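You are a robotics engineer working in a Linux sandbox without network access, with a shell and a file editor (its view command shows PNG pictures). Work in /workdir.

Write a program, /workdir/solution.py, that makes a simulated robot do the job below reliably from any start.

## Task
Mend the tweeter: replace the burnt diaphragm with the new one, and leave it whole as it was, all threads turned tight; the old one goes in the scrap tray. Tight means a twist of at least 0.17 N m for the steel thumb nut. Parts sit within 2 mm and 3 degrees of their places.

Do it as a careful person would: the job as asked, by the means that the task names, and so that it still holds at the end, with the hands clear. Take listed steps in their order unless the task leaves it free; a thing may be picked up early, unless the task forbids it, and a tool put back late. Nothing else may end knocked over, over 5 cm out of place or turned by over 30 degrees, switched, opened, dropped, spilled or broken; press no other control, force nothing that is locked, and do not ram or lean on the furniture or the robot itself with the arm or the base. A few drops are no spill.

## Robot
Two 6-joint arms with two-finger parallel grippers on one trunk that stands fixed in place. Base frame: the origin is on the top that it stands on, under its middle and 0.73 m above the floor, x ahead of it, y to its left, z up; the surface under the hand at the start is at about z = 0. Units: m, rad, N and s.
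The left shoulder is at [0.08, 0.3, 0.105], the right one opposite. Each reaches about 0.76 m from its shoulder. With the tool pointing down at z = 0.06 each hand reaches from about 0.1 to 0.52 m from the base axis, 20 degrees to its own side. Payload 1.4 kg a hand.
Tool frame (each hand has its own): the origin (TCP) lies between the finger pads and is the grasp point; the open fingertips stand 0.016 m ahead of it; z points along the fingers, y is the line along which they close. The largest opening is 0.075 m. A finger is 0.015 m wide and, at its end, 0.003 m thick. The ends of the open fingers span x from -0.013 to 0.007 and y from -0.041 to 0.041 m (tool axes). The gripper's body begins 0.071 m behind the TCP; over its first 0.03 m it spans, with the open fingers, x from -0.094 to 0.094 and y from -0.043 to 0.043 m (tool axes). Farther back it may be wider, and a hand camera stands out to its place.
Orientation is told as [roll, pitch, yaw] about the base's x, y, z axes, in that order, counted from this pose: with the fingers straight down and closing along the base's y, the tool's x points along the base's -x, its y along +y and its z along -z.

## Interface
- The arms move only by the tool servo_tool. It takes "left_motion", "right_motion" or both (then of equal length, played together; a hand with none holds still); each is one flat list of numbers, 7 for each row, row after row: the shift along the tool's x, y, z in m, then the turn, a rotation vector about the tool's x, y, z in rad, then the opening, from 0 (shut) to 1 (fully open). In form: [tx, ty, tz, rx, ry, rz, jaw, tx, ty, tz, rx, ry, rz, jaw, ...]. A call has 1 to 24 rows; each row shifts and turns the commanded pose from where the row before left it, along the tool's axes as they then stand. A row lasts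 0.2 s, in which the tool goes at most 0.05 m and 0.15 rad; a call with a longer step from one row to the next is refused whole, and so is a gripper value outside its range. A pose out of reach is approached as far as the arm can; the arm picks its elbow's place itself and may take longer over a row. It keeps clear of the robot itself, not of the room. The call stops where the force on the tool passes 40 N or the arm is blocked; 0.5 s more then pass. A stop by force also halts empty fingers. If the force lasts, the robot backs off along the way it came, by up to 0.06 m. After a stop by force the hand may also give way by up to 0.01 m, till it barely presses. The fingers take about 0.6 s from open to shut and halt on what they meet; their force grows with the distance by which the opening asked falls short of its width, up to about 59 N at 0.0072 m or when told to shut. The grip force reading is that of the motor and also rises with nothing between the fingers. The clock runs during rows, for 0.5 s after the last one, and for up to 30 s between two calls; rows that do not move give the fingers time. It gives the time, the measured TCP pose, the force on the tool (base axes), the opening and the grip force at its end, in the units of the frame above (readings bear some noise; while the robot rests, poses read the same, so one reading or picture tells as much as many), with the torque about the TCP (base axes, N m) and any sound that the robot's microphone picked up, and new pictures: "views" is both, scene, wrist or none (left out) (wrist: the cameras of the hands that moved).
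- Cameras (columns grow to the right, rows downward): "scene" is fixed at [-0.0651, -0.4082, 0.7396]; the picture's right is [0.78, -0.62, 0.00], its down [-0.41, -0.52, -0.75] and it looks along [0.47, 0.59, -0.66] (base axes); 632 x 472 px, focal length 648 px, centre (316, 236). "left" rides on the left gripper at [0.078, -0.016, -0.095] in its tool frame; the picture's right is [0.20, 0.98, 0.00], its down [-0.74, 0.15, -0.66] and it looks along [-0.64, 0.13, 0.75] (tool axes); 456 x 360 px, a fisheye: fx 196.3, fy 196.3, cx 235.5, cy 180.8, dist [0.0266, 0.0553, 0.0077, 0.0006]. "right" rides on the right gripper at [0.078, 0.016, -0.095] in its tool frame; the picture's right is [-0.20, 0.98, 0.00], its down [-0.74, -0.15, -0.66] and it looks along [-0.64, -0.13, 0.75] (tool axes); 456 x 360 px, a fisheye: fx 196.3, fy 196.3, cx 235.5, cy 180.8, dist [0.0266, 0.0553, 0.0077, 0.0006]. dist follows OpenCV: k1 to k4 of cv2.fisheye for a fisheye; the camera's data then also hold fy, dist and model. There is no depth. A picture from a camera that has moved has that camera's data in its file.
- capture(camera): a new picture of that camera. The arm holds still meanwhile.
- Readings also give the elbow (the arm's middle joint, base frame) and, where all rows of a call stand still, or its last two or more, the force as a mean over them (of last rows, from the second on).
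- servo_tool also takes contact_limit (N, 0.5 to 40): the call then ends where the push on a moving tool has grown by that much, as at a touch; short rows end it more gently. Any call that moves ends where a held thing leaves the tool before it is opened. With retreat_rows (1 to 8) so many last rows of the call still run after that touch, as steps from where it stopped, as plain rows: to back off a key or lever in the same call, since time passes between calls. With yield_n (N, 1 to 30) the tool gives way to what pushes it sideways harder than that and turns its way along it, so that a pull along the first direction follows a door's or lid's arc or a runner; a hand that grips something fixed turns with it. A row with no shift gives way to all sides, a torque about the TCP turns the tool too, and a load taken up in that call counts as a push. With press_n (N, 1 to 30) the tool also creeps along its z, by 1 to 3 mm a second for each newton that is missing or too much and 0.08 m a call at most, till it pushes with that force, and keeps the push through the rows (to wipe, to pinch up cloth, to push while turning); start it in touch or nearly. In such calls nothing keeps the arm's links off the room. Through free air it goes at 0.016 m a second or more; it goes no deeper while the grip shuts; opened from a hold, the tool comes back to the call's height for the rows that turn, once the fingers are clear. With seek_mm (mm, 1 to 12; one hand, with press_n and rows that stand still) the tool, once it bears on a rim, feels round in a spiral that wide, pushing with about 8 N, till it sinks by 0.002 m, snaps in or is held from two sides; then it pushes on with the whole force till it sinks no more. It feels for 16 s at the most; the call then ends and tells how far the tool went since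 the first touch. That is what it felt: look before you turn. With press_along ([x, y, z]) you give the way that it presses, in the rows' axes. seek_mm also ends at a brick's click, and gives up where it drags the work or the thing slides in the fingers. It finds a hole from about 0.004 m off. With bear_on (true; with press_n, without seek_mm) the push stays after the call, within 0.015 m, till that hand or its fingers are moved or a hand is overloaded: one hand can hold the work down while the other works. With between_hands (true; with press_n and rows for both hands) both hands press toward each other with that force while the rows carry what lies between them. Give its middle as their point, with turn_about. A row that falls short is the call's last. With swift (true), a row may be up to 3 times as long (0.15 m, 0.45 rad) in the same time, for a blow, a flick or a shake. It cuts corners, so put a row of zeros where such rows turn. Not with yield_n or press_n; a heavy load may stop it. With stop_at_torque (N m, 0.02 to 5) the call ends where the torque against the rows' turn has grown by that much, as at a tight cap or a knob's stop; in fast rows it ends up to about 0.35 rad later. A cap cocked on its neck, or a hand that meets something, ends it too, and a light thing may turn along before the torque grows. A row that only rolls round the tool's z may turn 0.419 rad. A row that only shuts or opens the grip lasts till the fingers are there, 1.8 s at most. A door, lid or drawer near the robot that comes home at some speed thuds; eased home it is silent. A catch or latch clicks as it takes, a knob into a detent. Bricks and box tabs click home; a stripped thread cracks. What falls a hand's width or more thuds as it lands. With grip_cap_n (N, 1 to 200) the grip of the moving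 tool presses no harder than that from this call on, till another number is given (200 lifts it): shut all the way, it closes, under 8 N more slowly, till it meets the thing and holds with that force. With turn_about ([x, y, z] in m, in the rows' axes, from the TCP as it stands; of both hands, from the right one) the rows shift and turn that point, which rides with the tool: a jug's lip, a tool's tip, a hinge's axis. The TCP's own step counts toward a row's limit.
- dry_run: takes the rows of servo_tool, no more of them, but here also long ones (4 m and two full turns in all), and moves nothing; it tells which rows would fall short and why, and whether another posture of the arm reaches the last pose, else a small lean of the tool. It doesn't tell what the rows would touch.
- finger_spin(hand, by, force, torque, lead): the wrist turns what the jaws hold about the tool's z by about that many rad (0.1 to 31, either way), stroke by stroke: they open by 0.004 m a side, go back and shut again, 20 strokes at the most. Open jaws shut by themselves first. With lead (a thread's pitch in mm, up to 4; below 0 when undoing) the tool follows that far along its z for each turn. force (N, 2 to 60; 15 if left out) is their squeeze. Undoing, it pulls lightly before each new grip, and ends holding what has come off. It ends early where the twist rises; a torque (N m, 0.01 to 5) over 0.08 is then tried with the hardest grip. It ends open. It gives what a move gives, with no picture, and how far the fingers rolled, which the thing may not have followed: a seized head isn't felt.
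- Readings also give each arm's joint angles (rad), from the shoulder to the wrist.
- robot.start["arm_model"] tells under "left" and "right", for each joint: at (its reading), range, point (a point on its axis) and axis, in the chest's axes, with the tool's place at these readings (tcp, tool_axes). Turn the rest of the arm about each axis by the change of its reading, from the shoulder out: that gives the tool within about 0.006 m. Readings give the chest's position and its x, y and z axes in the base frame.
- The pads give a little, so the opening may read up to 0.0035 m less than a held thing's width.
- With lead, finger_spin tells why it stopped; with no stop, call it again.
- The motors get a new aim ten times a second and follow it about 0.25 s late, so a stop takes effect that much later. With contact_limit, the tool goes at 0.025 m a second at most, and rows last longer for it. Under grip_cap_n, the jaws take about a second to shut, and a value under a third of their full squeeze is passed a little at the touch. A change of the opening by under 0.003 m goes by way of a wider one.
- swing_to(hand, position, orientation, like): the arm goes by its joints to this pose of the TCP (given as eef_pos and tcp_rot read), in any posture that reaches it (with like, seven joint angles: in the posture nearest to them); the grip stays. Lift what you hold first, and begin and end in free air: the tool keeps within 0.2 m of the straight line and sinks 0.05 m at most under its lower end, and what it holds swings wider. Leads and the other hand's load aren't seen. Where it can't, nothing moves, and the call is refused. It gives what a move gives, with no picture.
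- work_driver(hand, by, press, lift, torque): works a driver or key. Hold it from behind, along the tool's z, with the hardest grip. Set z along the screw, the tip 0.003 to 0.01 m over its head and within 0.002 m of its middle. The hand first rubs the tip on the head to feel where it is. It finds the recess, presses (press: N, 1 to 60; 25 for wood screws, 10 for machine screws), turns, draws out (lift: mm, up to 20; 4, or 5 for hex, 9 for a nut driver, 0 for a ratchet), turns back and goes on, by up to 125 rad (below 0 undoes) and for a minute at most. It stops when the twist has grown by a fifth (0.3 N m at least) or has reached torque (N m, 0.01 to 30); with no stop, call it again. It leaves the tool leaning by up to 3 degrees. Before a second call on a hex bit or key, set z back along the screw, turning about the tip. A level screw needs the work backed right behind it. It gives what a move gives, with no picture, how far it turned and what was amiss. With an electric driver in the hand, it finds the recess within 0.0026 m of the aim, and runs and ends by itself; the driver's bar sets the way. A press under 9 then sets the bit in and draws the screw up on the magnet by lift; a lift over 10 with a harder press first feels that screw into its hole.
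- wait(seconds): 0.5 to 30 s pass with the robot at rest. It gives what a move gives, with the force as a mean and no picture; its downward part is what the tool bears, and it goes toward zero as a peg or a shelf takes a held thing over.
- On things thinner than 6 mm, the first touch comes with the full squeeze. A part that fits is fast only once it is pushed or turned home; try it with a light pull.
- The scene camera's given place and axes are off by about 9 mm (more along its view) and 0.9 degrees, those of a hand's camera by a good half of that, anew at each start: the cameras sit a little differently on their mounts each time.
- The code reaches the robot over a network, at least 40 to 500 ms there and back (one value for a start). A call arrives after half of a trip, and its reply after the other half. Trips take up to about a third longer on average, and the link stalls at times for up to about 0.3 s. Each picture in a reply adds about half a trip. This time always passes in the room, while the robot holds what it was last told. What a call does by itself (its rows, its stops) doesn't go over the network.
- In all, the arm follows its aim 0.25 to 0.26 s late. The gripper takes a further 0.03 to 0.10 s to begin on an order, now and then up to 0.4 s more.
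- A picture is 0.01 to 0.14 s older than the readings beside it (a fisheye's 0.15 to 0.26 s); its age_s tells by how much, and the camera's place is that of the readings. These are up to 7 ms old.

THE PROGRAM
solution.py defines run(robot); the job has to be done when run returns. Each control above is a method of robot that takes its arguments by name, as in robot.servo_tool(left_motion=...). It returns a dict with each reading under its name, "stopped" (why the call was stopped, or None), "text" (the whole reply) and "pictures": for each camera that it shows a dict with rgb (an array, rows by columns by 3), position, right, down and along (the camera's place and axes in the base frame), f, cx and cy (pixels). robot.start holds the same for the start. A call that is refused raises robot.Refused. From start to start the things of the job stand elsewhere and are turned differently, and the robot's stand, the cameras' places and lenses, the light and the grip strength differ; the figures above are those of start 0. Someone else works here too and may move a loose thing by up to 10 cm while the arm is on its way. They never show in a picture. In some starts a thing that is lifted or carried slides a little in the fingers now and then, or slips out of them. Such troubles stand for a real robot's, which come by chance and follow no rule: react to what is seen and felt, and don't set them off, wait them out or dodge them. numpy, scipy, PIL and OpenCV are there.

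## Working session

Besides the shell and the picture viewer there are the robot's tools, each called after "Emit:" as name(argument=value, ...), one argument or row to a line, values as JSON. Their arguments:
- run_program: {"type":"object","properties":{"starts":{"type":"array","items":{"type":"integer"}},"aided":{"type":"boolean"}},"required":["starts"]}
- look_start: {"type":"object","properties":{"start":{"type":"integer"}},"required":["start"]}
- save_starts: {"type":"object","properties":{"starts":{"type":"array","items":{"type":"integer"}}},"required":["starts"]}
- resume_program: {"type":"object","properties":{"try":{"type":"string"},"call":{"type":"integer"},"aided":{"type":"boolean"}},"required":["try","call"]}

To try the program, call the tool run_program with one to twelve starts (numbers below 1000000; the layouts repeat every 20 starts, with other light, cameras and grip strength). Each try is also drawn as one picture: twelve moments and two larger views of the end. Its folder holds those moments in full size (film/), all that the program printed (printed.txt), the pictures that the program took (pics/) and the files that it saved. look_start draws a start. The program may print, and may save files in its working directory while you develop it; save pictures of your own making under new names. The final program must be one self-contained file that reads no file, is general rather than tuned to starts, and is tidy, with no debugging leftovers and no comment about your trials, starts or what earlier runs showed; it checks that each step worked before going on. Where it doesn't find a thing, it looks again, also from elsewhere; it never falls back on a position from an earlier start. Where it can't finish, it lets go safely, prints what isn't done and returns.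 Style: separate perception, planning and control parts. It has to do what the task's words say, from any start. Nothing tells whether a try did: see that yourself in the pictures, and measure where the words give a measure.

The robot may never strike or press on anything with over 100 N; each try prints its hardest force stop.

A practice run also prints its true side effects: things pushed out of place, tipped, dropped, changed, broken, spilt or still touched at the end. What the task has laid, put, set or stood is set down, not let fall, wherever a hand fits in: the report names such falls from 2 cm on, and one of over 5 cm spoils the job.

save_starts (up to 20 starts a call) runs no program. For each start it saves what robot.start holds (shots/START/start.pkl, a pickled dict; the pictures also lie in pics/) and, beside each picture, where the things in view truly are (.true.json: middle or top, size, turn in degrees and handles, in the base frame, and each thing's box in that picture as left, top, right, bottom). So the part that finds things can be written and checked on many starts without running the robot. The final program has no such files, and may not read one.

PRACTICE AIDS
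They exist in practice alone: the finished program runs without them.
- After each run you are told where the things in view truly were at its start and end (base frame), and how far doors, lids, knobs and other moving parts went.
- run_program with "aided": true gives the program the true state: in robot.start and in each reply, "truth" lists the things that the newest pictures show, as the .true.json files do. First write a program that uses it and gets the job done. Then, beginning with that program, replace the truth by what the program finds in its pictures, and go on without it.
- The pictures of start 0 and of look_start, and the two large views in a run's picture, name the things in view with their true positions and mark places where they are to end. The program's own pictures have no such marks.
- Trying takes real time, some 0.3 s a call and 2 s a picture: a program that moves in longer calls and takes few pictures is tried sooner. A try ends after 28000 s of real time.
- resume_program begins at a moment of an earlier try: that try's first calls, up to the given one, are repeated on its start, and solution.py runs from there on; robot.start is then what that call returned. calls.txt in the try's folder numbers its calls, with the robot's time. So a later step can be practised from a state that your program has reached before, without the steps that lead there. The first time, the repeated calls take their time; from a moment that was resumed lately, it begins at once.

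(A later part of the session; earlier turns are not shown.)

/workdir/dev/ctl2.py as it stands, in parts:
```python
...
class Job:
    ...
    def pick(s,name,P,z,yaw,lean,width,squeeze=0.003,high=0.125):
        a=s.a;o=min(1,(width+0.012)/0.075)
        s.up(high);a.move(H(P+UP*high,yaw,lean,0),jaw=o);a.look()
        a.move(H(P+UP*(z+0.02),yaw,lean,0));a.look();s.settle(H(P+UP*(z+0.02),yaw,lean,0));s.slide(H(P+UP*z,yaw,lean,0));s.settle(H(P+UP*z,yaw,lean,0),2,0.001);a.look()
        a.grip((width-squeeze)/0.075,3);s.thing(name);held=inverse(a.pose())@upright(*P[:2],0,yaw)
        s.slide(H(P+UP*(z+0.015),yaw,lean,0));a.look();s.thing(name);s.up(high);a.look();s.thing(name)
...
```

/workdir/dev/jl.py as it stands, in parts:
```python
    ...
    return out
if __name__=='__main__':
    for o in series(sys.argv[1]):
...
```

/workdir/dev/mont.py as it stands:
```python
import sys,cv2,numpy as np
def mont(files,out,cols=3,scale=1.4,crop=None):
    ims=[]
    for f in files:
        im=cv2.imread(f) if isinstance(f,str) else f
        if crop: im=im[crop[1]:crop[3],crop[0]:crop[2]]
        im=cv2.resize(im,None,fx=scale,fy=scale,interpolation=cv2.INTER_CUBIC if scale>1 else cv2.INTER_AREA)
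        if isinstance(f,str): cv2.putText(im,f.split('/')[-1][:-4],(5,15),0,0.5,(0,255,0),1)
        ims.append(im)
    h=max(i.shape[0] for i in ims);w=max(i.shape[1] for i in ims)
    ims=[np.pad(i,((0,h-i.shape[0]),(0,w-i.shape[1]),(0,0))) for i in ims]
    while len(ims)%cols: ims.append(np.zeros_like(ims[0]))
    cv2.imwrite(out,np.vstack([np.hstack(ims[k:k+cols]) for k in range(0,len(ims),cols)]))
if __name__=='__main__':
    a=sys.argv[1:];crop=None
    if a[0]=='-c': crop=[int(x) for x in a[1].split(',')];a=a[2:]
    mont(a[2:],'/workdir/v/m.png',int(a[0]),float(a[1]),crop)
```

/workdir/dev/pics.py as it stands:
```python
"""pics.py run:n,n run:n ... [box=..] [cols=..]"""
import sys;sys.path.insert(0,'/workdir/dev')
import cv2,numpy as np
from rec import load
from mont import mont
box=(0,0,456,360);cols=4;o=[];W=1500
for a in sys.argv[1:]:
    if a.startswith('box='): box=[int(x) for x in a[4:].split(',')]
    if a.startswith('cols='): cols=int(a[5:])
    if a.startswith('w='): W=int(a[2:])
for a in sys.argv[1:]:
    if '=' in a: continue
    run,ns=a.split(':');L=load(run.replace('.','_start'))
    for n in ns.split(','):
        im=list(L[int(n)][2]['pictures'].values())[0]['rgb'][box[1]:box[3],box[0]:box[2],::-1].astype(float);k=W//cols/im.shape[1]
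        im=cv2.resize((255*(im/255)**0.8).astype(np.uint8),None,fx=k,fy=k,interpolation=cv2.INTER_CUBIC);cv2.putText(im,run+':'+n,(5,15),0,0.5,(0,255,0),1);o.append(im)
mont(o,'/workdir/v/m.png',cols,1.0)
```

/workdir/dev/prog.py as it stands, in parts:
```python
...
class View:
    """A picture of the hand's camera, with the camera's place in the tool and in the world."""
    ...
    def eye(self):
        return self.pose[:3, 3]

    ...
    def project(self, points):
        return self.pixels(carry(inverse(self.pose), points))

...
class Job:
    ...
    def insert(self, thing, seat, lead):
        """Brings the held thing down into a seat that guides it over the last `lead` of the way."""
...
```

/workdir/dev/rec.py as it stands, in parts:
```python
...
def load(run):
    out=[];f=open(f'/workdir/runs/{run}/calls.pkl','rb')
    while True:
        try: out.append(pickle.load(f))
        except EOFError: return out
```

```bash
cd /workdir && for s in 14 18; do echo ---- $s; sed -n '/screw_on/,$p' runs/012_start$s/sum.txt | grep -v WEAK | cut -c1-110 | grep -v "loc nut 0/0+1/1" ; done
```

```text
---- 14
== #272 t534 screw_on thumb nut at 259 123 11
#285 taken o0.0241 g24.5 yaw-0.50 e[-1.4 1.1 -0.5] z23
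#287 held 0/0+1/1 d[-0.0 -0.3 0.8|0.3 0.3 -0.0] e[-1.3 0.8 0.9] z108
#289 held 0/0+1/1 d[0.0 0.1 0.6|0.0 0.1 -0.0] e[-1.7 0.8 1.4] z99
#293 descend 0.5 -0.3 7.1 e[-1.5 0.6 0.4] z87
#296 held 0/0+1/1 d[0.1 0.4 0.8|-0.2 -0.1 0.0] e[-1.5 1.3 1.3] z91
#300 descend -0.3 0.0 7.1 e[-1.3 1.0 0.3] z87
#303 held 0/0+1/1 d[0.1 0.3 0.5|-0.2 -0.1 -0.0] e[-1.0 1.2 1.6] z96
#307 descend 0.2 0.3 7.7 e[-0.4 1.2 0.9] z87
#310 held 0/0+1/1 d[0.1 0.2 0.9|-0.1 -0.0 0.0] e[-1.1 0.5 1.2] z92
#314 descend -0.4 -0.2 2.7 e[-1.7 -0.2 0.9] z83 yaw-105
#315 inserted e[-2.0 -0.2 0.2] z81 yaw-105
#331 stroke g49 T-0.06 stopped in row 13  e[-0.0 0.0 -0.6] z76 yaw-135
#333 stroke g50 T-0.2 stopped in row 3 ( e[-0.0 0.0 -0.6] z76 yaw-139
== #336 t668 screw_on thumb nut at 293 -36 11
#347 taken o0.0239 g25.5 yaw-1.29 e[-0.5 1.0 0.7] z18
#349 held 0/0+1/1 d[-0.0 -0.1 0.0|0.1 0.0 -0.0] e[-0.7 0.4 0.7] z104
#351 held 0/0+1/1 d[-0.2 -0.3 -0.2|0.3 0.1 -0.0] e[0.0 1.2 -0.1] z100
#355 descend 1.1 0.4 7.0 e[-0.4 1.6 0.2] z87
#358 held 0/0+1/1 d[-0.2 -0.4 0.3|0.4 0.2 -0.0] e[0.2 1.4 0.7] z94
#362 descend 0.2 -0.4 6.9 e[-0.2 0.8 0.1] z87
#365 held 0/0+1/1 d[-0.1 -0.3 -0.2|0.2 0.1 -0.0] e[-0.8 0.4 0.3] z95
#369 descend 0.2 -0.3 7.1 e[0.1 0.9 0.3] z87
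#372 held 0/0+1/1 d[-0.2 -0.3 0.1|0.3 0.2 -0.0] e[0.0 0.3 -0.1] z90
#376 descend -0.4 0.4 6.8 e[-0.2 1.7 0.0] z87
#379 held 0/0+1/1 d[-0.1 -0.1 0.1|0.1 0.1 0.0] e[0.1 0.9 1.0] z95
#383 descend 0.1 -0.7 7.0 e[-0.7 0.5 0.2] z87
#386 held 0/0+1/1 d[-0.1 -0.2 0.3|0.3 0.1 -0.0] e[-0.1 0.8 0.5] z92
#390 descend 0.1 -0.1 7.1 e[-0.0 1.0 0.3] z87
#393 held 0/0+1/1 d[-0.1 -0.3 0.2|0.3 0.1 -0.0] e[0.1 1.1 0.8] z92
#397 descend -0.1 -0.2 3.1 e[-0.2 0.2 0.3] z83 yaw-150
#398 inserted e[-0.0 1.4 0.1] z81 yaw-150
#410 stroke g48 T-0.07 stopped in row 5 ( e[0.5 0.2 -0.6] z76 yaw180
#412 stroke g48 T-0.2 stopped in row 6 ( e[0.5 0.2 -0.6] z76 yaw176
== #415 t817 screw_on thumb nut at 251 14 11
#426 taken o0.0237 g25.3 yaw-1.02 e[-0.7 1.3 -0.3] z18
#428 held 0/0+1/1 d[0.0 -0.0 0.4|0.0 0.0 0.0] e[-0.1 3.5 1.9] z106
#430 held 0/0+0/0 NONE e[-0.3 3.1 1.1] z98
!! #430 RECOVER it has slid in the fingers e[-0.3 3.1 1.1] z98
#432 held 0/0+1/1 d[0.4 0.2 0.5|-0.4 0.1 0.0] e[-0.3 3.2 1.6] z26
#433 press -0.2 1.8 0.9 e[-0.6 2.8 0.3] z11
== #436 t845 screw_on thumb nut at 293 -36 11
#447 taken o0.0236 g25.3 yaw-1.28 e[0.3 1.3 -0.0] z18
#448 STOP stopped in row 8 (left hand): the held thing left the tool; the commanded pose is now the measured o
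!! #448 RECOVER it slipped from the fingers e[-11.0 -91.3 50.7] z76 yaw176
== #450 t862 screw_on thumb nut at 342 -58 11
#463 loc nut 0/0+0/0 NONE e[1.6 0.1 -0.6] z11 TILT180
!! #463 RECOVER the thumb nut is not where it was e[1.6 0.1 -0.6] z11 TILT180
== #465 t881 screw_on thumb nut at 341 -58 11
#477 taken o0.0238 g29.3 yaw-1.28 e[0.5 -0.7 -0.6] z21 TILT179
#479 held 0/0+0/0 NONE e[0.6 -0.2 0.1] z100 TILT179
!! #479 RECOVER it has slid in the fingers e[0.6 -0.2 0.1] z100 TILT179
#481 held 0/0+0/0 NONE e[0.3 -0.5 -0.3] z35 TILT180
#482 press -0.7 0.6 0.2 e[0.9 -1.1 -0.4] z12 TILT180
#485 loc nut 0/0+0/0 NONE e[0.9 -1.1 -0.6] z11 TILT180
!! #485 RECOVER the thumb nut is not where it was e[0.9 -1.1 -0.6] z11 TILT180
#487 loc nut 0/0+0/0 NONE e[2.0 -2.1 -0.6] z11 TILT180
== #489 t914 screw_on thumb nut at 292 -34 11
#491 loc nut 0/0+0/0 NONE e[0.9 0.2 -0.6] z11 TILT180
!! #491 RECOVER the thumb nut is not where it was e[0.9 0.2 -0.6] z11 TILT180
CRASH File "prog_used.py", line 1465, in run | File "prog_used.py", line 1460, in run | File "prog_used.py", l
END #492 t919 cpu80
---- 18
== #247 t476 screw_on thumb nut at 429 114 11
#261 taken o0.0237 g26.9 yaw-0.44 e[0.4 -0.4 0.6] z18
#263 held 0/0+1/1 d[-0.0 -0.1 0.1|0.1 0.1 -0.0] e[-1.0 0.5 -0.2] z107
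#265 held 0/0+1/1 d[0.0 0.0 0.2|-0.0 -0.0 -0.0] e[-0.8 0.6 0.6] z102
#269 descend -0.3 -0.2 3.3 e[-0.4 -0.2 -0.5] z84
#270 inserted e[-0.7 0.0 -0.5] z81 yaw-48
#283 stroke g54 T-0.03 stopped in row 4 ( e[-0.0 0.0 -0.6] z76 yaw-78
#285 stroke g53 T-0.15 stopped in row 3 ( e[-0.0 0.0 -0.6] z76 yaw-81
== #288 t576 screw_on thumb nut at 217 115 11
#299 taken o0.0242 g26.9 yaw-0.43 e[-1.7 1.3 0.2] z21
#301 held 0/0+1/1 d[-0.1 -0.1 -0.2|0.2 0.0 -0.0] e[-1.5 1.7 0.6] z107
#303 held 0/0+1/1 d[-0.2 -0.3 -0.3|0.4 0.1 -0.0] e[-1.1 1.1 1.0] z100
#307 descend 0.2 0.1 7.8 e[-1.3 1.3 1.0] z87
#310 held 0/0+1/1 d[-0.1 -0.1 -0.2|0.1 0.0 0.0] e[-0.8 1.5 1.3] z91
#314 descend 0.6 -0.2 8.0 e[-0.9 2.0 1.2] z87
#317 held 0/0+1/1 d[-0.3 -0.4 0.2|0.6 0.2 -0.0] e[-0.8 1.3 1.1] z92
#321 descend 0.7 0.2 7.5 e[-0.5 2.3 0.7] z87
#324 held 0/0+1/1 d[0.0 0.0 -0.2|-0.1 -0.0 -0.0] e[-1.2 1.1 0.5] z91
#328 descend 1.1 -0.5 7.6 e[-0.7 0.7 0.9] z87
#331 held 0/0+1/1 d[-0.2 -0.2 -0.2|0.3 0.1 -0.0] e[-0.6 1.4 1.2] z91
#335 descend -0.4 0.4 4.2 e[-0.1 1.8 1.4] z84
#336 inserted e[0.0 1.7 0.5] z81 yaw-89
#348 stroke g53 T-0.01 stopped in row 16  e[-0.5 0.2 -0.6] z76 yaw-120
#350 stroke g52 T-0.05 stopped in row 4 ( e[-0.5 0.2 -0.6] z76 yaw-121
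== #353 t702 screw_on thumb nut at 263 -42 11
#367 taken o0.0242 g29.9 yaw-1.22 e[-0.4 0.2 -0.3] z22 TILT2
#369 held 0/0+1/1 d[-0.3 -0.1 -0.3|0.3 -0.1 -0.0] e[-0.4 -0.3 0.4] z106 TILT2
#371 held 0/0+1/1 d[0.2 0.1 -0.1|-0.3 0.1 -0.0] e[-0.7 0.4 -0.3] z100 TILT2
#375 descend 0.4 -0.3 6.6 e[-0.1 0.4 -0.2] z87
#378 held 0/0+1/1 d[-0.3 -0.1 -0.1|0.4 -0.1 -0.0] e[-0.9 0.1 -0.2] z93
#382 descend 0.2 -0.6 7.2 e[-1.3 0.1 0.4] z87 TILT2
#385 held 0/0+1/1 d[-0.1 -0.0 -0.3|0.0 -0.0 -0.0] e[-0.4 0.6 -0.2] z93
#389 descend 0.7 -0.3 7.0 e[-1.5 0.2 0.2] z87
#392 held 0/0+1/1 d[-0.3 -0.1 0.2|0.4 -0.1 -0.0] e[-0.6 0.3 0.1] z93
#396 descend -0.7 -0.1 6.2 e[-0.5 0.8 -0.6] z87
#399 held 0/0+1/1 d[-0.4 -0.1 -0.3|0.4 -0.1 -0.0] e[-0.7 0.2 -0.5] z96
#403 descend -0.3 -0.2 6.7 e[-1.0 -0.3 -0.1] z87
#406 held 0/0+1/1 d[-0.1 -0.1 0.1|0.2 -0.0 -0.0] e[-0.8 0.5 0.1] z90
#410 descend 0.1 -0.3 6.9 e[-1.2 0.4 0.1] z87
#413 held 0/0+0/0 NONE e[-0.2 -0.2 0.2] z93
!! #413 RECOVER it has slid in the fingers e[-0.2 -0.2 0.2] z93
#415 held 0/0+1/1 d[0.5 -0.0 0.2|-0.4 0.4 -0.0] e[-0.8 -1.0 0.7] z29 TILT2
#416 press 0.0 0.5 0.9 e[-0.8 -2.1 0.3] z11
== #419 t776 screw_on thumb nut at 429 116 11
#430 taken o0.0241 g26.7 yaw1.14 e[-0.5 -0.2 0.3] z21
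#433 held 0/0+0/0 NONE e[-0.8 -1.3 -0.4] z103
!! #433 RECOVER it has slid in the fingers e[-0.8 -1.3 -0.4] z103
#435 held 0/0+1/1 d[-0.1 0.1 -0.5|0.0 -0.0 0.0] e[-2.1 -1.1 -1.2] z31
#436 press -0.9 -0.1 -0.8 e[-1.9 -1.6 -1.4] z11
== #439 t803 screw_on thumb nut at 218 116 11
#450 taken o0.0242 g26.6 yaw-0.43 e[-1.3 0.3 -0.3] z21
#451 STOP stopped in row 9 (left hand): the held thing left the tool; the commanded pose is now the measured o
!! #451 RECOVER it slipped from the fingers e[-57.8 -0.7 48.1] z76 yaw-121
#453 loc nut 0/0+0/0 NONE e[-0.5 0.3 0.4] z5 TILT90
#453 loc nut 0/0+0/0 NONE e[-19.5 -291.7 -65.6] z76 yaw-81
#455 loc nut 0/0+0/0 NONE e[-0.5 0.2 0.4] z5 TILT90
#457 loc nut 0/0+0/0 NONE e[2.6 6.3 0.4] z5 TILT90
#459 loc nut 0/0+0/0 NONE e[-6.4 -5.7 0.4] z5 TILT90
#461 loc nut 0/0+0/0 NONE e[-0.4 0.3 0.4] z5 TILT90
#461 loc nut 0/0+0/0 NONE e[28.6 -291.7 -65.6] z76 yaw-81
!! #467 RECOVER the thumb nut is not in sight e[62.4 16.6 0.4] z5 TILT90
#471 loc nut 0/0+0/0 NONE e[-0.4 0.2 0.4] z5 TILT90
#473 loc nut 0/0+0/0 NONE e[2.7 6.3 0.4] z5 TILT90
#475 loc nut 0/0+0/0 NONE e[-6.4 -2.7 0.4] z5 TILT90
#475 loc nut 0/0+0/0 NONE e[-3.4 -5.7 0.4] z5 TILT90
#475 loc nut 0/0+0/0 NONE e[-3.4 -2.7 0.4] z5 TILT90
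#477 loc nut 0/0+0/0 NONE e[-0.3 -2.7 0.4] z5 TILT90
#477 loc nut 0/0+0/0 NONE e[28.7 -291.7 -65.6] z76 yaw-81
!! #483 RECOVER the thumb nut is not in sight e[62.4 16.6 0.4] z5 TILT90
#487 loc nut 0/0+0/0 NONE e[-0.4 0.2 0.4] z5 TILT90
#489 loc nut 0/0+0/0 NONE e[2.7 6.3 0.4] z5 TILT90
#491 loc nut 0/0+0/0 NONE e[-3.3 -2.7 0.4] z5 TILT90
#493 loc nut 0/0+0/0 NONE e[-0.3 -2.7 0.4] z5 TILT90
#493 loc nut 0/0+0/0 NONE e[28.7 -291.7 -65.6] z76 yaw-81
!! #499 RECOVER the thumb nut is not in sight e[62.4 16.6 0.4] z5 TILT90
CRASH File "prog_used.py", line 1465, in run | File "prog_used.py", line 1460, in run | File "prog_used.py", l
END #500 t924 cpu99
```

```bash
cd /workdir && python3 dev/pics.py 012.0:384,386,405,407,261,327,253,256 box=110,60,370,260 cols=4
```

```text
(no output)
```

View /workdir/v/m.png

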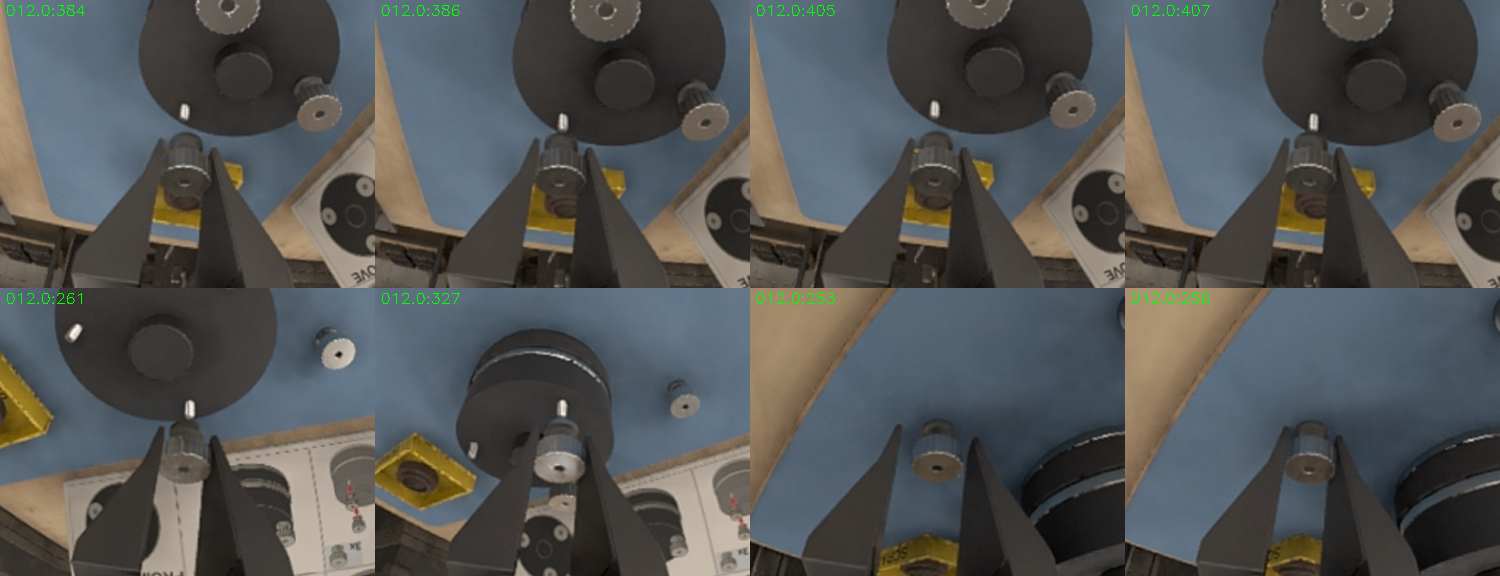

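```bash
cd /workdir && grep -A12 '^#446 ' runs/012_start14/log.txt | cut -c1-330; echo; grep -A8 '^#449 ' runs/012_start18/log.txt | cut -c1-330; python3 - <<'E'
import sys; sys.path.insert(0,'dev')
from rec import load
import numpy as np
np.set_printoptions(precision=3,suppress=True,linewidth=150)
for run,n in (('012_start14',448),('012_start18',451)):
    L=load(run)
    print(np.array(L[n][1]['left_motion']).reshape(-1,7)[:,:3].round(3).tolist())
    for k in (n-2,n-1,n,n+1,n+2):
        r=L[k][2]; print(k,L[k][0],r.get('clock'),r.get('left_eef_pos'),[(t['centre'],t.get('tilt')) for t in r.get('truth',[]) if 'nut' in t['name']])
E
```

```text
[[-0.006, -0.0, -0.028], [-0.006, -0.0, -0.028], [-0.006, -0.0, -0.028], [0.006, 0.015, -0.023], [0.011, 0.015, -0.003], [0.012, 0.014, -0.003], [0.011, 0.013, -0.013], [0.003, 0.0, 0.015], [0.003, 0.0, 0.015], [0.0, 0.0, 0.0]]
446 capture None None [([0.41, 0.065, 0.089], 0), ([0.345, 0.102, 0.089], 0), ([0.298, -0.032, 0.024], 0)]
447 servo_tool 858.8 [0.2969, -0.0244, 0.0423] [([0.41, 0.065, 0.089], 0), ([0.345, 0.102, 0.089], 0), ([0.298, -0.031, 0.031], 0)]
448 servo_tool 861.0 [0.3339, 0.0161, 0.1504] [([0.41, 0.065, 0.089], 0), ([0.345, 0.102, 0.089], 0), ([0.346, -0.055, 0.024], 180)]
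449 servo_tool 862.3 [0.3339, 0.0158, 0.1505] [([0.41, 0.065, 0.089], 0), ([0.345, 0.102, 0.089], 0), ([0.346, -0.055, 0.024], 180)]
450 capture None None [([0.41, 0.065, 0.089], 0), ([0.345, 0.102, 0.089], 0), ([0.346, -0.055, 0.024], 180)]
[[-0.006, -0.001, -0.022], [-0.005, -0.001, -0.022], [-0.005, -0.001, -0.022], [-0.005, -0.001, -0.022], [-0.016, -0.008, -0.006], [-0.014, -0.005, 0.004], [-0.015, -0.003, 0.004], [-0.015, -0.001, 0.004], [-0.015, 0.001, 0.004], [-0.015, 0.003, 0.004], [-0.015, 0.005, 0.004], [-0.014, 0.007, 0.003], [0.006, 0.001, 0.018], [0.0, 0.0, 0.0]]
449 capture None None [([0.36, 0.065, 0.089], 0), ([0.296, 0.102, 0.089], 0), ([0.217, 0.13, 0.024], 0)]
450 servo_tool 818.4 [0.2105, 0.1362, 0.0423] [([0.36, 0.065, 0.089], 0), ([0.296, 0.102, 0.089], 0), ([0.215, 0.132, 0.034], 1)]
451 servo_tool 820.8 [0.2357, 0.1061, 0.1455] [([0.36, 0.065, 0.089], 0), ([0.296, 0.102, 0.089], 0), ([0.176, 0.085, 0.023], 90)]
452 servo_tool 822.0 [0.2359, 0.1059, 0.1456] [([0.36, 0.065, 0.089], 0), ([0.296, 0.102, 0.089], 0), ([0.176, 0.085, 0.023], 90)]
453 capture None None [([0.36, 0.065, 0.089], 0), ([0.296, 0.102, 0.089], 0), ([0.176, 0.085, 0.023], 90)]
```

```bash
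cd /workdir && grep -n "RECOVER\|STOP\|^==" runs/012_start10/sum.txt | cut -c1-170 | head -20;  grep -B12 -A8 "RECOVER the fingers" runs/012_start10/sum.txt | cut -c1-170; grep -B6 -A8 "RECOVER the scrap" runs/012_start14/sum.txt | cut -c1-170
```

```text
4:== #21 t33 take_out thumb nut at 410 51 76
11:== #51 t121 take_out thumb nut at 347 91 76
12:!! #105 RECOVER the fingers did not meet it e[-0.5 74.3 4.2] z76 yaw-89
15:== #111 t312 take_out thumb nut at 367 147 11
16:== #111 t312 take_out thumb nut at 343 16 76
23:== #142 t400 take_out rear cover at 367 53 47
28:== #162 t424 take_out damper cap at 367 53 59
35:== #180 t445 scrap burnt diaphragm at 367 53 47
39:== #199 t469 put_in new diaphragm at 436 159 11
40:!! #199 RECOVER the way leads out of the arm's reach e[0.1 -0.0 -0.0] z11
41:!! #201 RECOVER the way leads out of the arm's reach e[0.1 0.0 -0.0] z11
42:!! #203 RECOVER the way leads out of the arm's reach e[0.1 0.1 -0.0] z11
43:!! #205 RECOVER the way leads out of the arm's reach e[0.1 0.1 -0.0] z11
44:!! #207 RECOVER the way leads out of the arm's reach e[0.0 0.1 -0.0] z11
45:!! #209 RECOVER the way leads out of the arm's reach e[0.0 0.2 -0.0] z11
survey board 357.3 52.0 -2.3 studs -0.1 0.0 0.3 -0.1 -0.6 -0.5 magnet 9.2 1.1 mount 7.1 -4.4 -8.0 -6.5 -8.9 -17.5
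#18 loc diaph 19/21+0/0 d[2.5 -7.2] e[0.6 -0.2 -0.0] z11
#21 loc tray 5/29+0/0 d[-4.9 -0.5] e[1.9 -0.8 -0.0] z11
== #21 t33 take_out thumb nut at 410 51 76
#45 off g30.9 e[-1.1 -0.0 -1.6] z96
#47 WEAK b55/60 t18/31
#47 held 0/0+1/1 d[0.8 0.2 1.7|-1.4 0.7 -0.0] e[0.0 -0.6 -0.1] z27
#48 press -0.4 0.0 -1.5 e[-0.9 -0.9 -2.1] z11
#51 WEAK b76/77 t18/32
#51 loc nut 0/0+1/1 d[1.1 1.4] e[0.2 -0.5 -0.6] z11
== #51 t121 take_out thumb nut at 347 91 76
!! #105 RECOVER the fingers did not meet it e[-0.5 74.3 4.2] z76 yaw-89
#109 loc nut 0/0+0/0 NONE e[1.9 -1.9 0.4] z8 TILT90
#111 loc nut 0/0+1/1 d[-12.6 -2.9] e[-10.5 0.7 0.4] z8 TILT90
== #111 t312 take_out thumb nut at 367 147 11
== #111 t312 take_out thumb nut at 343 16 76
#136 off g25.2 e[-1.7 0.1 -1.3] z96
#138 WEAK b62/62 t32/92
#138 held 0/0+1/1 d[-0.7 -1.0 0.8|1.9 0.6 -0.0] e[0.8 -0.9 -1.3] z29
#139 press 0.3 -0.3 -2.2 e[0.8 -0.9 -2.8] z11
#142 press 0.0 0.6 1.8 e[-0.7 -0.4 0.6] z12
#145 loc cap 52/52+0/0 d[0.4 0.5] e[-0.2 0.0 -0.0] z11
== #145 t354 scrap burnt diaphragm at 360 62 47
#157 taken o0.0549 g24.5 yaw0.03 e[0.7 0.5 0.5] z57
#159 WEAK b58/59 t12/29
#159 loc tray 8/46+0/0 NONE e[1.5 -27.1 -0.0] z11
!! #159 RECOVER the scrap tray is not where it was e[-2.9 -0.0 -0.0] z53 TILT28
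#161 held 36/36+0/0 d[1.0 -0.5 -1.9|-0.1 -0.4 -0.0] e[1.4 0.8 -1.8] z25
#162 press -0.3 0.3 -0.5 e[1.3 -0.3 -1.5] z12
#165 loc diaph 46/46+0/0 d[-0.9 0.7] e[0.5 0.3 -0.2] z11
#168 loc tray 10/45+0/0 d[-2.5 0.9] e[0.8 -2.6 -0.1] z11
== #168 t389 scrap burnt diaphragm at 347 342 11
#170 loc diaph 48/48+0/0 d[0.2 0.4] e[0.7 0.9 -0.4] z11
#172 loc diaph 47/47+0/0 d[0.3 -0.1] e[1.0 0.8 -0.7] z11
#176 loc diaph 50/50+0/0 d[0.0 -0.2] e[1.0 0.6 -0.8] z11
```

```bash
cd /workdir && sed -n '/^#73 /,/^#106 /p' runs/012_start10/log.txt | cut -c1-190 | head -90
```

```text
#73 servo  t194.7 w2 o0.0237 g25.6 F[-1.8, -0.3, -1.4] T[-0.05, -0.02, 0.02]  
     at 346.3 89.7 110.2 yaw 1.32 lag -0.2 -0.9 5.6 
#74 servo {'swift': True} t200.7 w14 o0.0238 g25.5 F[-4.1, 1.2, -0.2] T[0.0, -0.04, -0.32]  
     at 346.1 89.8 98.4 yaw 1.29 lag 0.0 -1.0 3.8 
#74 stroke g26 T-0.32  e[0.5 0.3 -0.8] z81 yaw-62
#75 servo  t201.9 w3 o0.0238 g25.2 F[-0.1, 0.0, -1.3] T[-0.01, -0.08, -0.06]  
     at 346.2 89.9 102.1 yaw 1.30 lag -0.1 -1.1 9.1 
#76 servo {'swift': True} t207.9 w13 o0.0237 g25.8 F[-2.4, 2.1, 0.5] T[-0.02, -0.06, -0.1]  
     at 345.8 89.0 98.5 yaw 1.31 lag 0.2 -0.2 3.7 
#76 stroke g26 T-0.1  e[-0.5 0.3 -0.8] z81 yaw158
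#77 servo  t209.1 w3 o0.0237 g25.2 F[-1.2, 1.4, -1.8] T[-0.03, -0.01, -0.02]  
     at 346.8 88.9 106.4 yaw 1.32 lag -0.7 -0.1 4.8 
#78 servo  t210.3 w2 o0.0237 g25.6 F[-1.7, 1.3, -2.0] T[-0.05, -0.01, 0.02]  
     at 346.8 89.3 110.8 yaw 1.32 lag -0.7 -0.5 5.4 
#79 servo {'swift': True} t216.3 w13 o0.024 g25.7 F[-4.2, 2.8, -2.1] T[0.0, -0.07, -0.13]  
     at 345.3 89.6 98.8 yaw 1.31 lag 0.7 -0.8 3.5 
#79 stroke g26 T-0.13  e[0.5 0.3 -2.8] z82 TILT5 yaw14
#80 servo  t217.5 w2 o0.024 g24.9 F[-2.5, 1.3, -1.6] T[-0.04, -0.02, -0.02]  
     at 345.8 88.8 106.0 yaw 1.31 lag 0.3 0.0 5.3 
#81 servo  t218.7 w2 o0.024 g24.9 F[-1.9, 0.3, -1.4] T[0.02, -0.01, 0.01]  
     at 346.9 88.7 111.2 yaw 1.32 lag -0.8 0.1 5.1 
#82 servo {'swift': True} t224.5 w15 o0.024 g26.2 F[-6.6, 4.7, -0.2] T[-0.03, -0.13, -0.39]  
     at 344.9 89.6 97.7 yaw 1.28 lag 1.2 -0.8 4.5 
#82 stroke g26 T-0.39  e[0.5 0.3 -0.8] z81 yaw-3
#83 servo  t225.7 w5 o0.0239 g25.4 F[4.2, -3.3, 1.5] T[0.03, -0.05, -0.1]  
     at 347.0 89.4 103.9 yaw 1.30 lag -0.9 -0.6 7.3 
#84 servo {'swift': True} t231.6 w20 o0.0239 g25.5 F[-4.3, 5.2, -0.1] T[-0.11, -0.16, -0.3]  
     at 344.9 89.0 97.7 yaw 1.28 lag 1.1 -0.2 4.5 
#84 stroke g26 T-0.3  e[0.5 0.3 -0.8] z81 yaw0
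#85 servo  t232.8 w4 o0.0235 g24.5 F[-1.2, 0.1, -0.5] T[0.0, 0.0, -0.08]  
     at 346.4 89.3 104.4 yaw 1.30 lag -0.3 -0.5 6.8 
#86 servo {'swift': True} t238.8 w15 o0.0238 g29.3 F[1.0, -0.7, -0.3] T[0.02, -0.08, -0.19]  
     at 345.3 89.5 98.1 yaw 1.30 lag 0.7 -0.7 4.1 
#86 stroke g29 T-0.19  e[0.5 0.3 -0.8] z81 yaw8
#87 servo  t240.0 w4 o0.0237 g28.6 F[-0.4, 0.9, -1.7] T[-0.02, -0.08, -0.08]  
     at 346.0 89.3 103.0 yaw 1.30 lag 0.1 -0.5 8.2 
#88 servo {'swift': True} t245.9 w17 o0.024 g26.7 F[-4.9, 3.5, 0.0] T[-0.03, -0.05, -0.09]  
     at 344.3 87.3 97.9 yaw 1.31 lag 1.8 1.5 4.3 
#88 stroke g27 T-0.09  e[0.5 -0.7 -0.8] z81 yaw-133
#89 servo  t247.2 w3 o0.024 g26.2 F[-4.4, 3.1, -3.3] T[-0.06, -0.04, -0.08]  
     at 345.2 86.9 106.7 yaw 1.31 lag 0.9 1.9 4.5 
#90 servo  t248.3 w3 o0.024 g25.8 F[-1.4, 1.0, -1.4] T[-0.04, -0.02, -0.02]  
     at 345.5 87.4 110.7 yaw 1.32 lag 0.6 1.4 5.5 
#91 servo {'swift': True} t254.3 w15 o0.0239 g26.0 F[-2.2, 1.9, -0.2] T[-0.01, -0.1, -0.1]  
     at 345.1 87.0 98.8 yaw 1.31 lag 0.9 1.8 3.4 
#91 stroke g26 T-0.1  e[-0.5 -1.7 -1.8] z80 TILT11 yaw70
#92 servo  t255.5 w4 o0.0238 g24.5 F[-0.2, 0.3, -1.4] T[-0.03, -0.01, -0.04]  
     at 344.8 87.2 103.3 yaw 1.32 lag 1.3 1.6 7.9 
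#93 servo {'swift': True} t261.4 w14 o0.0238 g27.2 F[-3.8, 4.0, 0.1] T[-0.02, -0.12, -0.23]  
     at 344.6 88.8 98.5 yaw 1.30 lag 1.4 -0.0 3.7 
#93 stroke g27 T-0.23  e[0.5 0.3 -0.8] z81 yaw63
#94 servo  t262.6 w5 o0.0237 g26.1 F[-2.7, 2.0, -3.5] T[-0.04, -0.06, -0.1]  
     at 344.7 89.5 98.7 yaw 1.30 lag 1.3 -0.7 12.5 
#95 servo {'swift': True} t268.6 w13 o0.0244 g25.6 F[-7.2, 3.7, 0.3] T[0.02, -0.08, -0.06]  
     at 345.3 88.1 98.3 yaw 1.32 lag 0.8 0.7 3.9 
#95 stroke g26 T-0.06  e[0.5 0.3 -0.8] z81 yaw-76
#96 servo  t269.8 w3 o0.0244 g25.8 F[0.2, 1.0, -0.9] T[-0.04, -0.02, -0.02]  
     at 345.4 87.9 106.2 yaw 1.32 lag 0.7 0.9 5.0 
#97 servo  t271.0 w2 o0.0244 g25.8 F[-0.9, 0.2, -1.5] T[-0.03, 0.01, -0.03]  
     at 345.7 87.4 111.1 yaw 1.32 lag 0.4 1.4 5.1 
#98 servo {'swift': True} t277.4 w13 o0.024 g27.1 F[-1.4, 1.2, -0.1] T[-0.08, -0.14, -0.2]  
     at 345.2 89.1 96.7 yaw 1.29 lag 0.9 -0.3 5.5 
#98 stroke g27 T-0.2  e[0.5 0.3 -0.8] z81 yaw-75
#99 servo  t278.6 w3 o0.024 g27.6 F[-0.6, 0.0, -1.8] T[0.02, 0.0, -0.1]  
     at 346.3 89.0 103.4 yaw 1.30 lag -0.2 -0.2 7.8 
#100 servo {'swift': True} t285.1 w14 o0.0245 g29.0 F[-2.4, 1.9, 0.3] T[-0.06, -0.19, -0.22]  
     at 344.8 88.6 97.5 yaw 1.29 lag 1.3 0.2 4.8 
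#100 stroke g29 T-0.22  e[0.5 0.3 -0.8] z81 yaw-73
#101 servo  t286.3 w3 o0.0245 g28.5 F[-1.5, -0.5, -0.5] T[-0.06, -0.03, -0.03]  
     at 346.8 87.5 106.9 yaw 1.31 lag -0.8 1.3 4.4 
#102 servo  t287.5 w2 o0.0245 g28.7 F[-1.5, 1.1, -2.4] T[-0.02, 0.0, -0.01]  
     at 345.8 88.5 110.8 yaw 1.31 lag 0.2 0.3 5.5 
#103 servo {'swift': True} t293.7 w12 o0.0244 g32.0 F[-5.4, 3.5, -1.0] T[-0.02, -0.09, -0.32]  
     at 343.7 85.3 97.3 yaw 1.28 lag 2.4 3.5 4.9 
#103 stroke g32 T-0.32  e[0.5 0.3 -0.8] z81 yaw-74
#104 servo  t294.9 w3 o0.0242 g30.6 F[3.9, -3.0, -0.6] T[-0.11, 0.0, -0.06]  
     at 345.2 87.0 104.5 yaw 1.30 lag 0.8 1.8 6.7 
#105 servo {'swift': True} t300.8 w8 o0.021 g0.0 F[-5.1, 2.5, -3.3] T[0.0, -0.1, -0.07]  
     at 346.8 89.2 98.4 yaw 1.32 lag -0.7 -0.4 3.9 
   > !! #105 RECOVER the fingers did not meet it e[-0.5 74.3 4.2] z76 yaw-89
#106 servo  t302.0 w2 o0.0361 g0.1 F[1.3, 0.0, -0.6] T[0.0, 0.03, -0.03]  
```

```bash
cd /workdir && for d in runs/009_* runs/012_*; do echo $d $(stat -c '%W %Y' $d/log.txt | awk '{print strftime("%H:%M:%S",$1), strftime("%H:%M:%S",$2), $2-$1}') $(tail -1 $d/sum.txt 2>/dev/null | cut -c1-40) $(grep -o ' t[0-9.]* w' $d/log.txt | tail -1); done; nproc; du -sh runs; df -h /workdir | tail -1
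```

```text
runs/009_start10 00:28:09 00:31:06 177 t75.3 w
runs/009_start11 00:28:52 00:31:41 169 t73.0 w
runs/009_start12 00:28:51 00:31:41 170 t74.9 w
runs/009_start14 00:29:33 00:32:25 172 t83.0 w
runs/009_start15 00:28:09 00:29:38 89 t37.2 w
runs/009_start16 00:29:34 00:32:42 188 t103.2 w
runs/009_start17 00:28:50 00:31:41 171 t73.5 w
runs/009_start18 00:29:28 00:32:20 172 t76.4 w
runs/009_start4 00:28:52 00:31:58 186 t95.9 w
runs/009_start7 00:29:33 00:32:25 172 t77.0 w
runs/009_start8 00:28:09 00:31:08 179 t78.8 w
runs/009_start9 00:28:07 00:30:54 167 t73.8 w
runs/012_start0 02:07:11 02:37:41 1830 END #488 t938 cpu77 t937.6 w
runs/012_start10 02:07:11 02:23:57 1006 END #210 t481 cpu43 t481.2 w
runs/012_start14 02:07:11 02:36:59 1788 END #492 t919 cpu80 t919.3 w
runs/012_start18 02:07:11 02:37:15 1804 END #500 t924 cpu99 t924.0 w
2
1.2G	runs
/dev/vda        252G  2.7G   79G   4% /
```

```bash
cd /workdir && head -8 runs/012_start14/sum.txt | cut -c1-170; python3 dev/pics.py 012.14:18,19,21,159,168 cols=3
```

```text
survey board 350.8 61.5 1.6 studs -0.3 0.3 0.2 -0.2 -0.7 0.0 -1.2 1.1 0.3 magnet 9.3 0.6 mount -3.8 6.5 0.6 -3.8 3.2 -13.6
#18 loc diaph 50/50+0/0 d[4.3 -0.9] e[0.9 0.3 0.0] z11
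#19 loc tray 8/14+0/0 d[10.2 0.8] e[1.9 -27.2 -0.0] z11
== #19 t30 take_out thumb nut at 403 64 76
#45 off g24.6 e[-0.2 0.9 -1.2] z94
#47 held 0/0+1/1 d[-0.0 -0.3 1.1|0.3 0.3 0.0] e[0.1 -0.5 0.5] z27
#48 press 0.6 0.0 -0.7 e[-0.3 -0.3 -1.3] z11
#51 WEAK b85/92 t0/23
```

View /workdir/v/m.png

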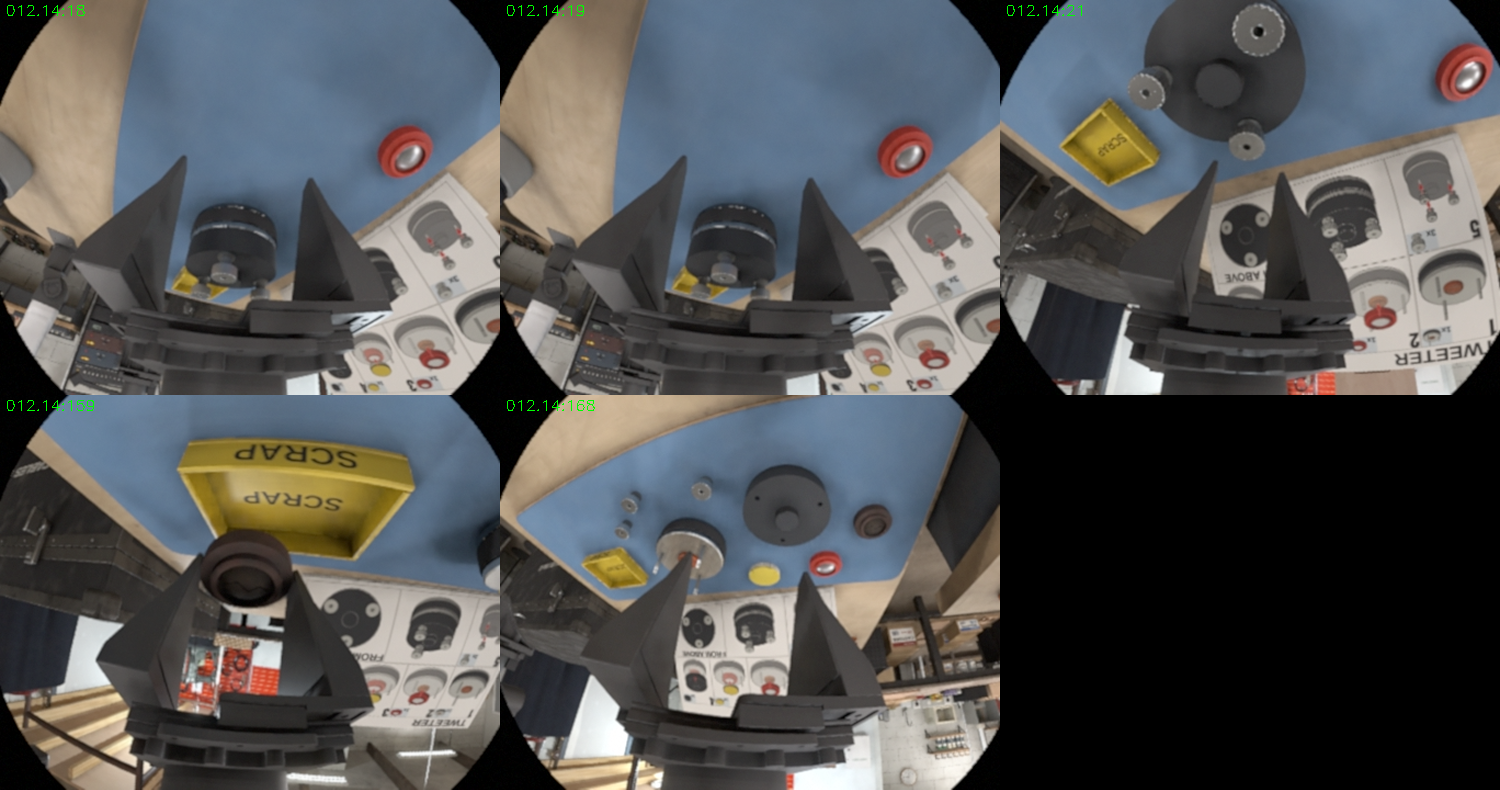

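```bash
cd /workdir && cat dev/pics.py; cat > dev/crop.py <<'E'
"""crop.py RUN name ns... : crops round a true thing (by its box) in the left pictures"""
import sys,cv2,numpy as np
sys.path.insert(0,'/workdir/dev')
from rec import load
def crops(spec,pick,half=40,zoom=3):
    run,ns=spec.split(':');a,b=run.split('.');L=load(f'{a}_start{b}');out=[]
    for n in map(int,ns.split(',')):
        r=L[n][2]
        if 'pictures' not in r or 'left' not in r['pictures']: continue
        im=r['pictures']['left']['rgb']
        for t in r['truth']:
            if pick(t) and 'box' in t:
                x=t['box'];x=x.get('left') if isinstance(x,dict) else x
                if not x: continue
                c=((x[0]+x[2])/2,(x[1]+x[3])/2)
                p=cv2.resize(cv2.getRectSubPix(im,(2*half,2*half),c),None,fx=zoom,fy=zoom,interpolation=cv2.INTER_CUBIC)[...,::-1].copy()
                cv2.putText(p,f'{run}:{n} t{t.get("tilt")}',(2,12),0,0.4,(0,255,0));out.append(p)
    return out
def mont(ims,cols=6):
    while len(ims)%cols: ims.append(np.zeros_like(ims[0]))
    cv2.imwrite('/workdir/v/m.png',np.vstack([np.hstack(ims[i:i+cols]) for i in range(0,len(ims),cols)]))
if __name__=='__main__':
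    mont(sum([crops(s,lambda t:'nut' in t['name'] and t.get('tilt',0)>20) for s in sys.argv[1:]],[]))
E
python3 - <<'E'
import sys; sys.path.insert(0,'/workdir/dev')
from rec import load
L=load('012_start18')
print([t for t in L[455][2]['truth'] if 'nut' in t['name']][-1])
E
python3 dev/crop.py 012.18:453,455,457,459,461,463 012.14:450,452,454,458,461,463,465,467,473,479 012.10:107,109,111
```

```text
"""pics.py run:n,n run:n ... [box=..] [cols=..]"""
import sys;sys.path.insert(0,'/workdir/dev')
import cv2,numpy as np
from rec import load
from mont import mont
box=(0,0,456,360);cols=4;o=[];W=1500
for a in sys.argv[1:]:
    if a.startswith('box='): box=[int(x) for x in a[4:].split(',')]
    if a.startswith('cols='): cols=int(a[5:])
    if a.startswith('w='): W=int(a[2:])
for a in sys.argv[1:]:
    if '=' in a: continue
    run,ns=a.split(':');L=load(run.replace('.','_start'))
    for n in ns.split(','):
        im=list(L[int(n)][2]['pictures'].values())[0]['rgb'][box[1]:box[3],box[0]:box[2],::-1].astype(float);k=W//cols/im.shape[1]
        im=cv2.resize((255*(im/255)**0.8).astype(np.uint8),None,fx=k,fy=k,interpolation=cv2.INTER_CUBIC);cv2.putText(im,run+':'+n,(5,15),0,0.5,(0,255,0),1);o.append(im)
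mont(o,'/workdir/v/m.png',cols,1.0)
{'name': 'steel thumb nut', 'centre': [0.176, 0.085, 0.023], 'size': [0.025, 0.025, 0.025], 'yaw': -30.0, 'tilt': 90, 'foot_top_z': [0.005, 0.041]}Traceback (most recent call last):
  File "/workdir/dev/crop.py", line 23, in <module>
    mont(sum([crops(s,lambda t:'nut' in t['name'] and t.get('tilt',0)>20) for s in sys.argv[1:]],[]))
    ~~~~^^^^^^^^^^^^^^^^^^^^^^^^^^^^^^^^^^^^^^^^^^^^^^^^^^^^^^^^^^^^^^^^^^^^^^^^^^^^^^^^^^^^^^^^^^^^^
  File "/workdir/dev/crop.py", line 21, in mont
    cv2.imwrite('/workdir/v/m.png',np.vstack([np.hstack(ims[i:i+cols]) for i in range(0,len(ims),cols)]))
                                   ~~~~~~~~~^^^^^^^^^^^^^^^^^^^^^^^^^^^^^^^^^^^^^^^^^^^^^^^^^^^^^^^^^^^^
    return _nx.concatenate(arrs, 0, dtype=dtype, casting=casting)
           ~~~~~~~~~~~~~~~^^^^^^^^^^^^^^^^^^^^^^^^^^^^^^^^^^^^^^^
ValueError: need at least one array to concatenate
```

```bash
cd /workdir && cat > dev/crop.py <<'E'
"""crop.py RUN.START:n,n ... : crops round tilted nuts in the left pictures"""
import sys,cv2,numpy as np
sys.path.insert(0,'/workdir/dev')
from rec import load
import prog as P
def crops(spec,pick,half=42,zoom=3):
    run,ns=spec.split(':');a,b=run.split('.');L=load(f'{a}_start{b}');out=[]
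    for n in map(int,ns.split(',')):
        r=L[n][2]
        if 'left' not in r.get('pictures',{}): continue
        pic=r['pictures']['left'];im=pic['rgb'];v=P.View(pic,0.05,np.eye(4))
        for t in r['truth']:
            if pick(t):
                c=v.project(np.array(t['centre']))
                if not(0<c[0]<456 and 0<c[1]<360): continue
                p=cv2.resize(cv2.getRectSubPix(im,(2*half,2*half),tuple(map(float,c))),None,fx=zoom,fy=zoom,interpolation=cv2.INTER_CUBIC)[...,::-1].copy()
                p=(255*(p/255)**0.8).astype(np.uint8)
                cv2.putText(p,f'{run}:{n} t{t.get("tilt")}',(2,12),0,0.4,(0,255,0));out.append(p)
    return out
def mont(ims,cols=6):
    while len(ims)%cols: ims.append(np.zeros_like(ims[0]))
    cv2.imwrite('/workdir/v/m.png',np.vstack([np.hstack(ims[i:i+cols]) for i in range(0,len(ims),cols)]))
if __name__=='__main__':
    mont(sum([crops(s,lambda t:'nut' in t['name'] and t.get('tilt',0)>20) for s in sys.argv[1:]],[]))
E
python3 dev/crop.py 012.18:453,455,457,459,461,463 012.14:450,452,454,458,461,463,465,467,473,479 012.10:107,109,111
```

```text
(no output)
```

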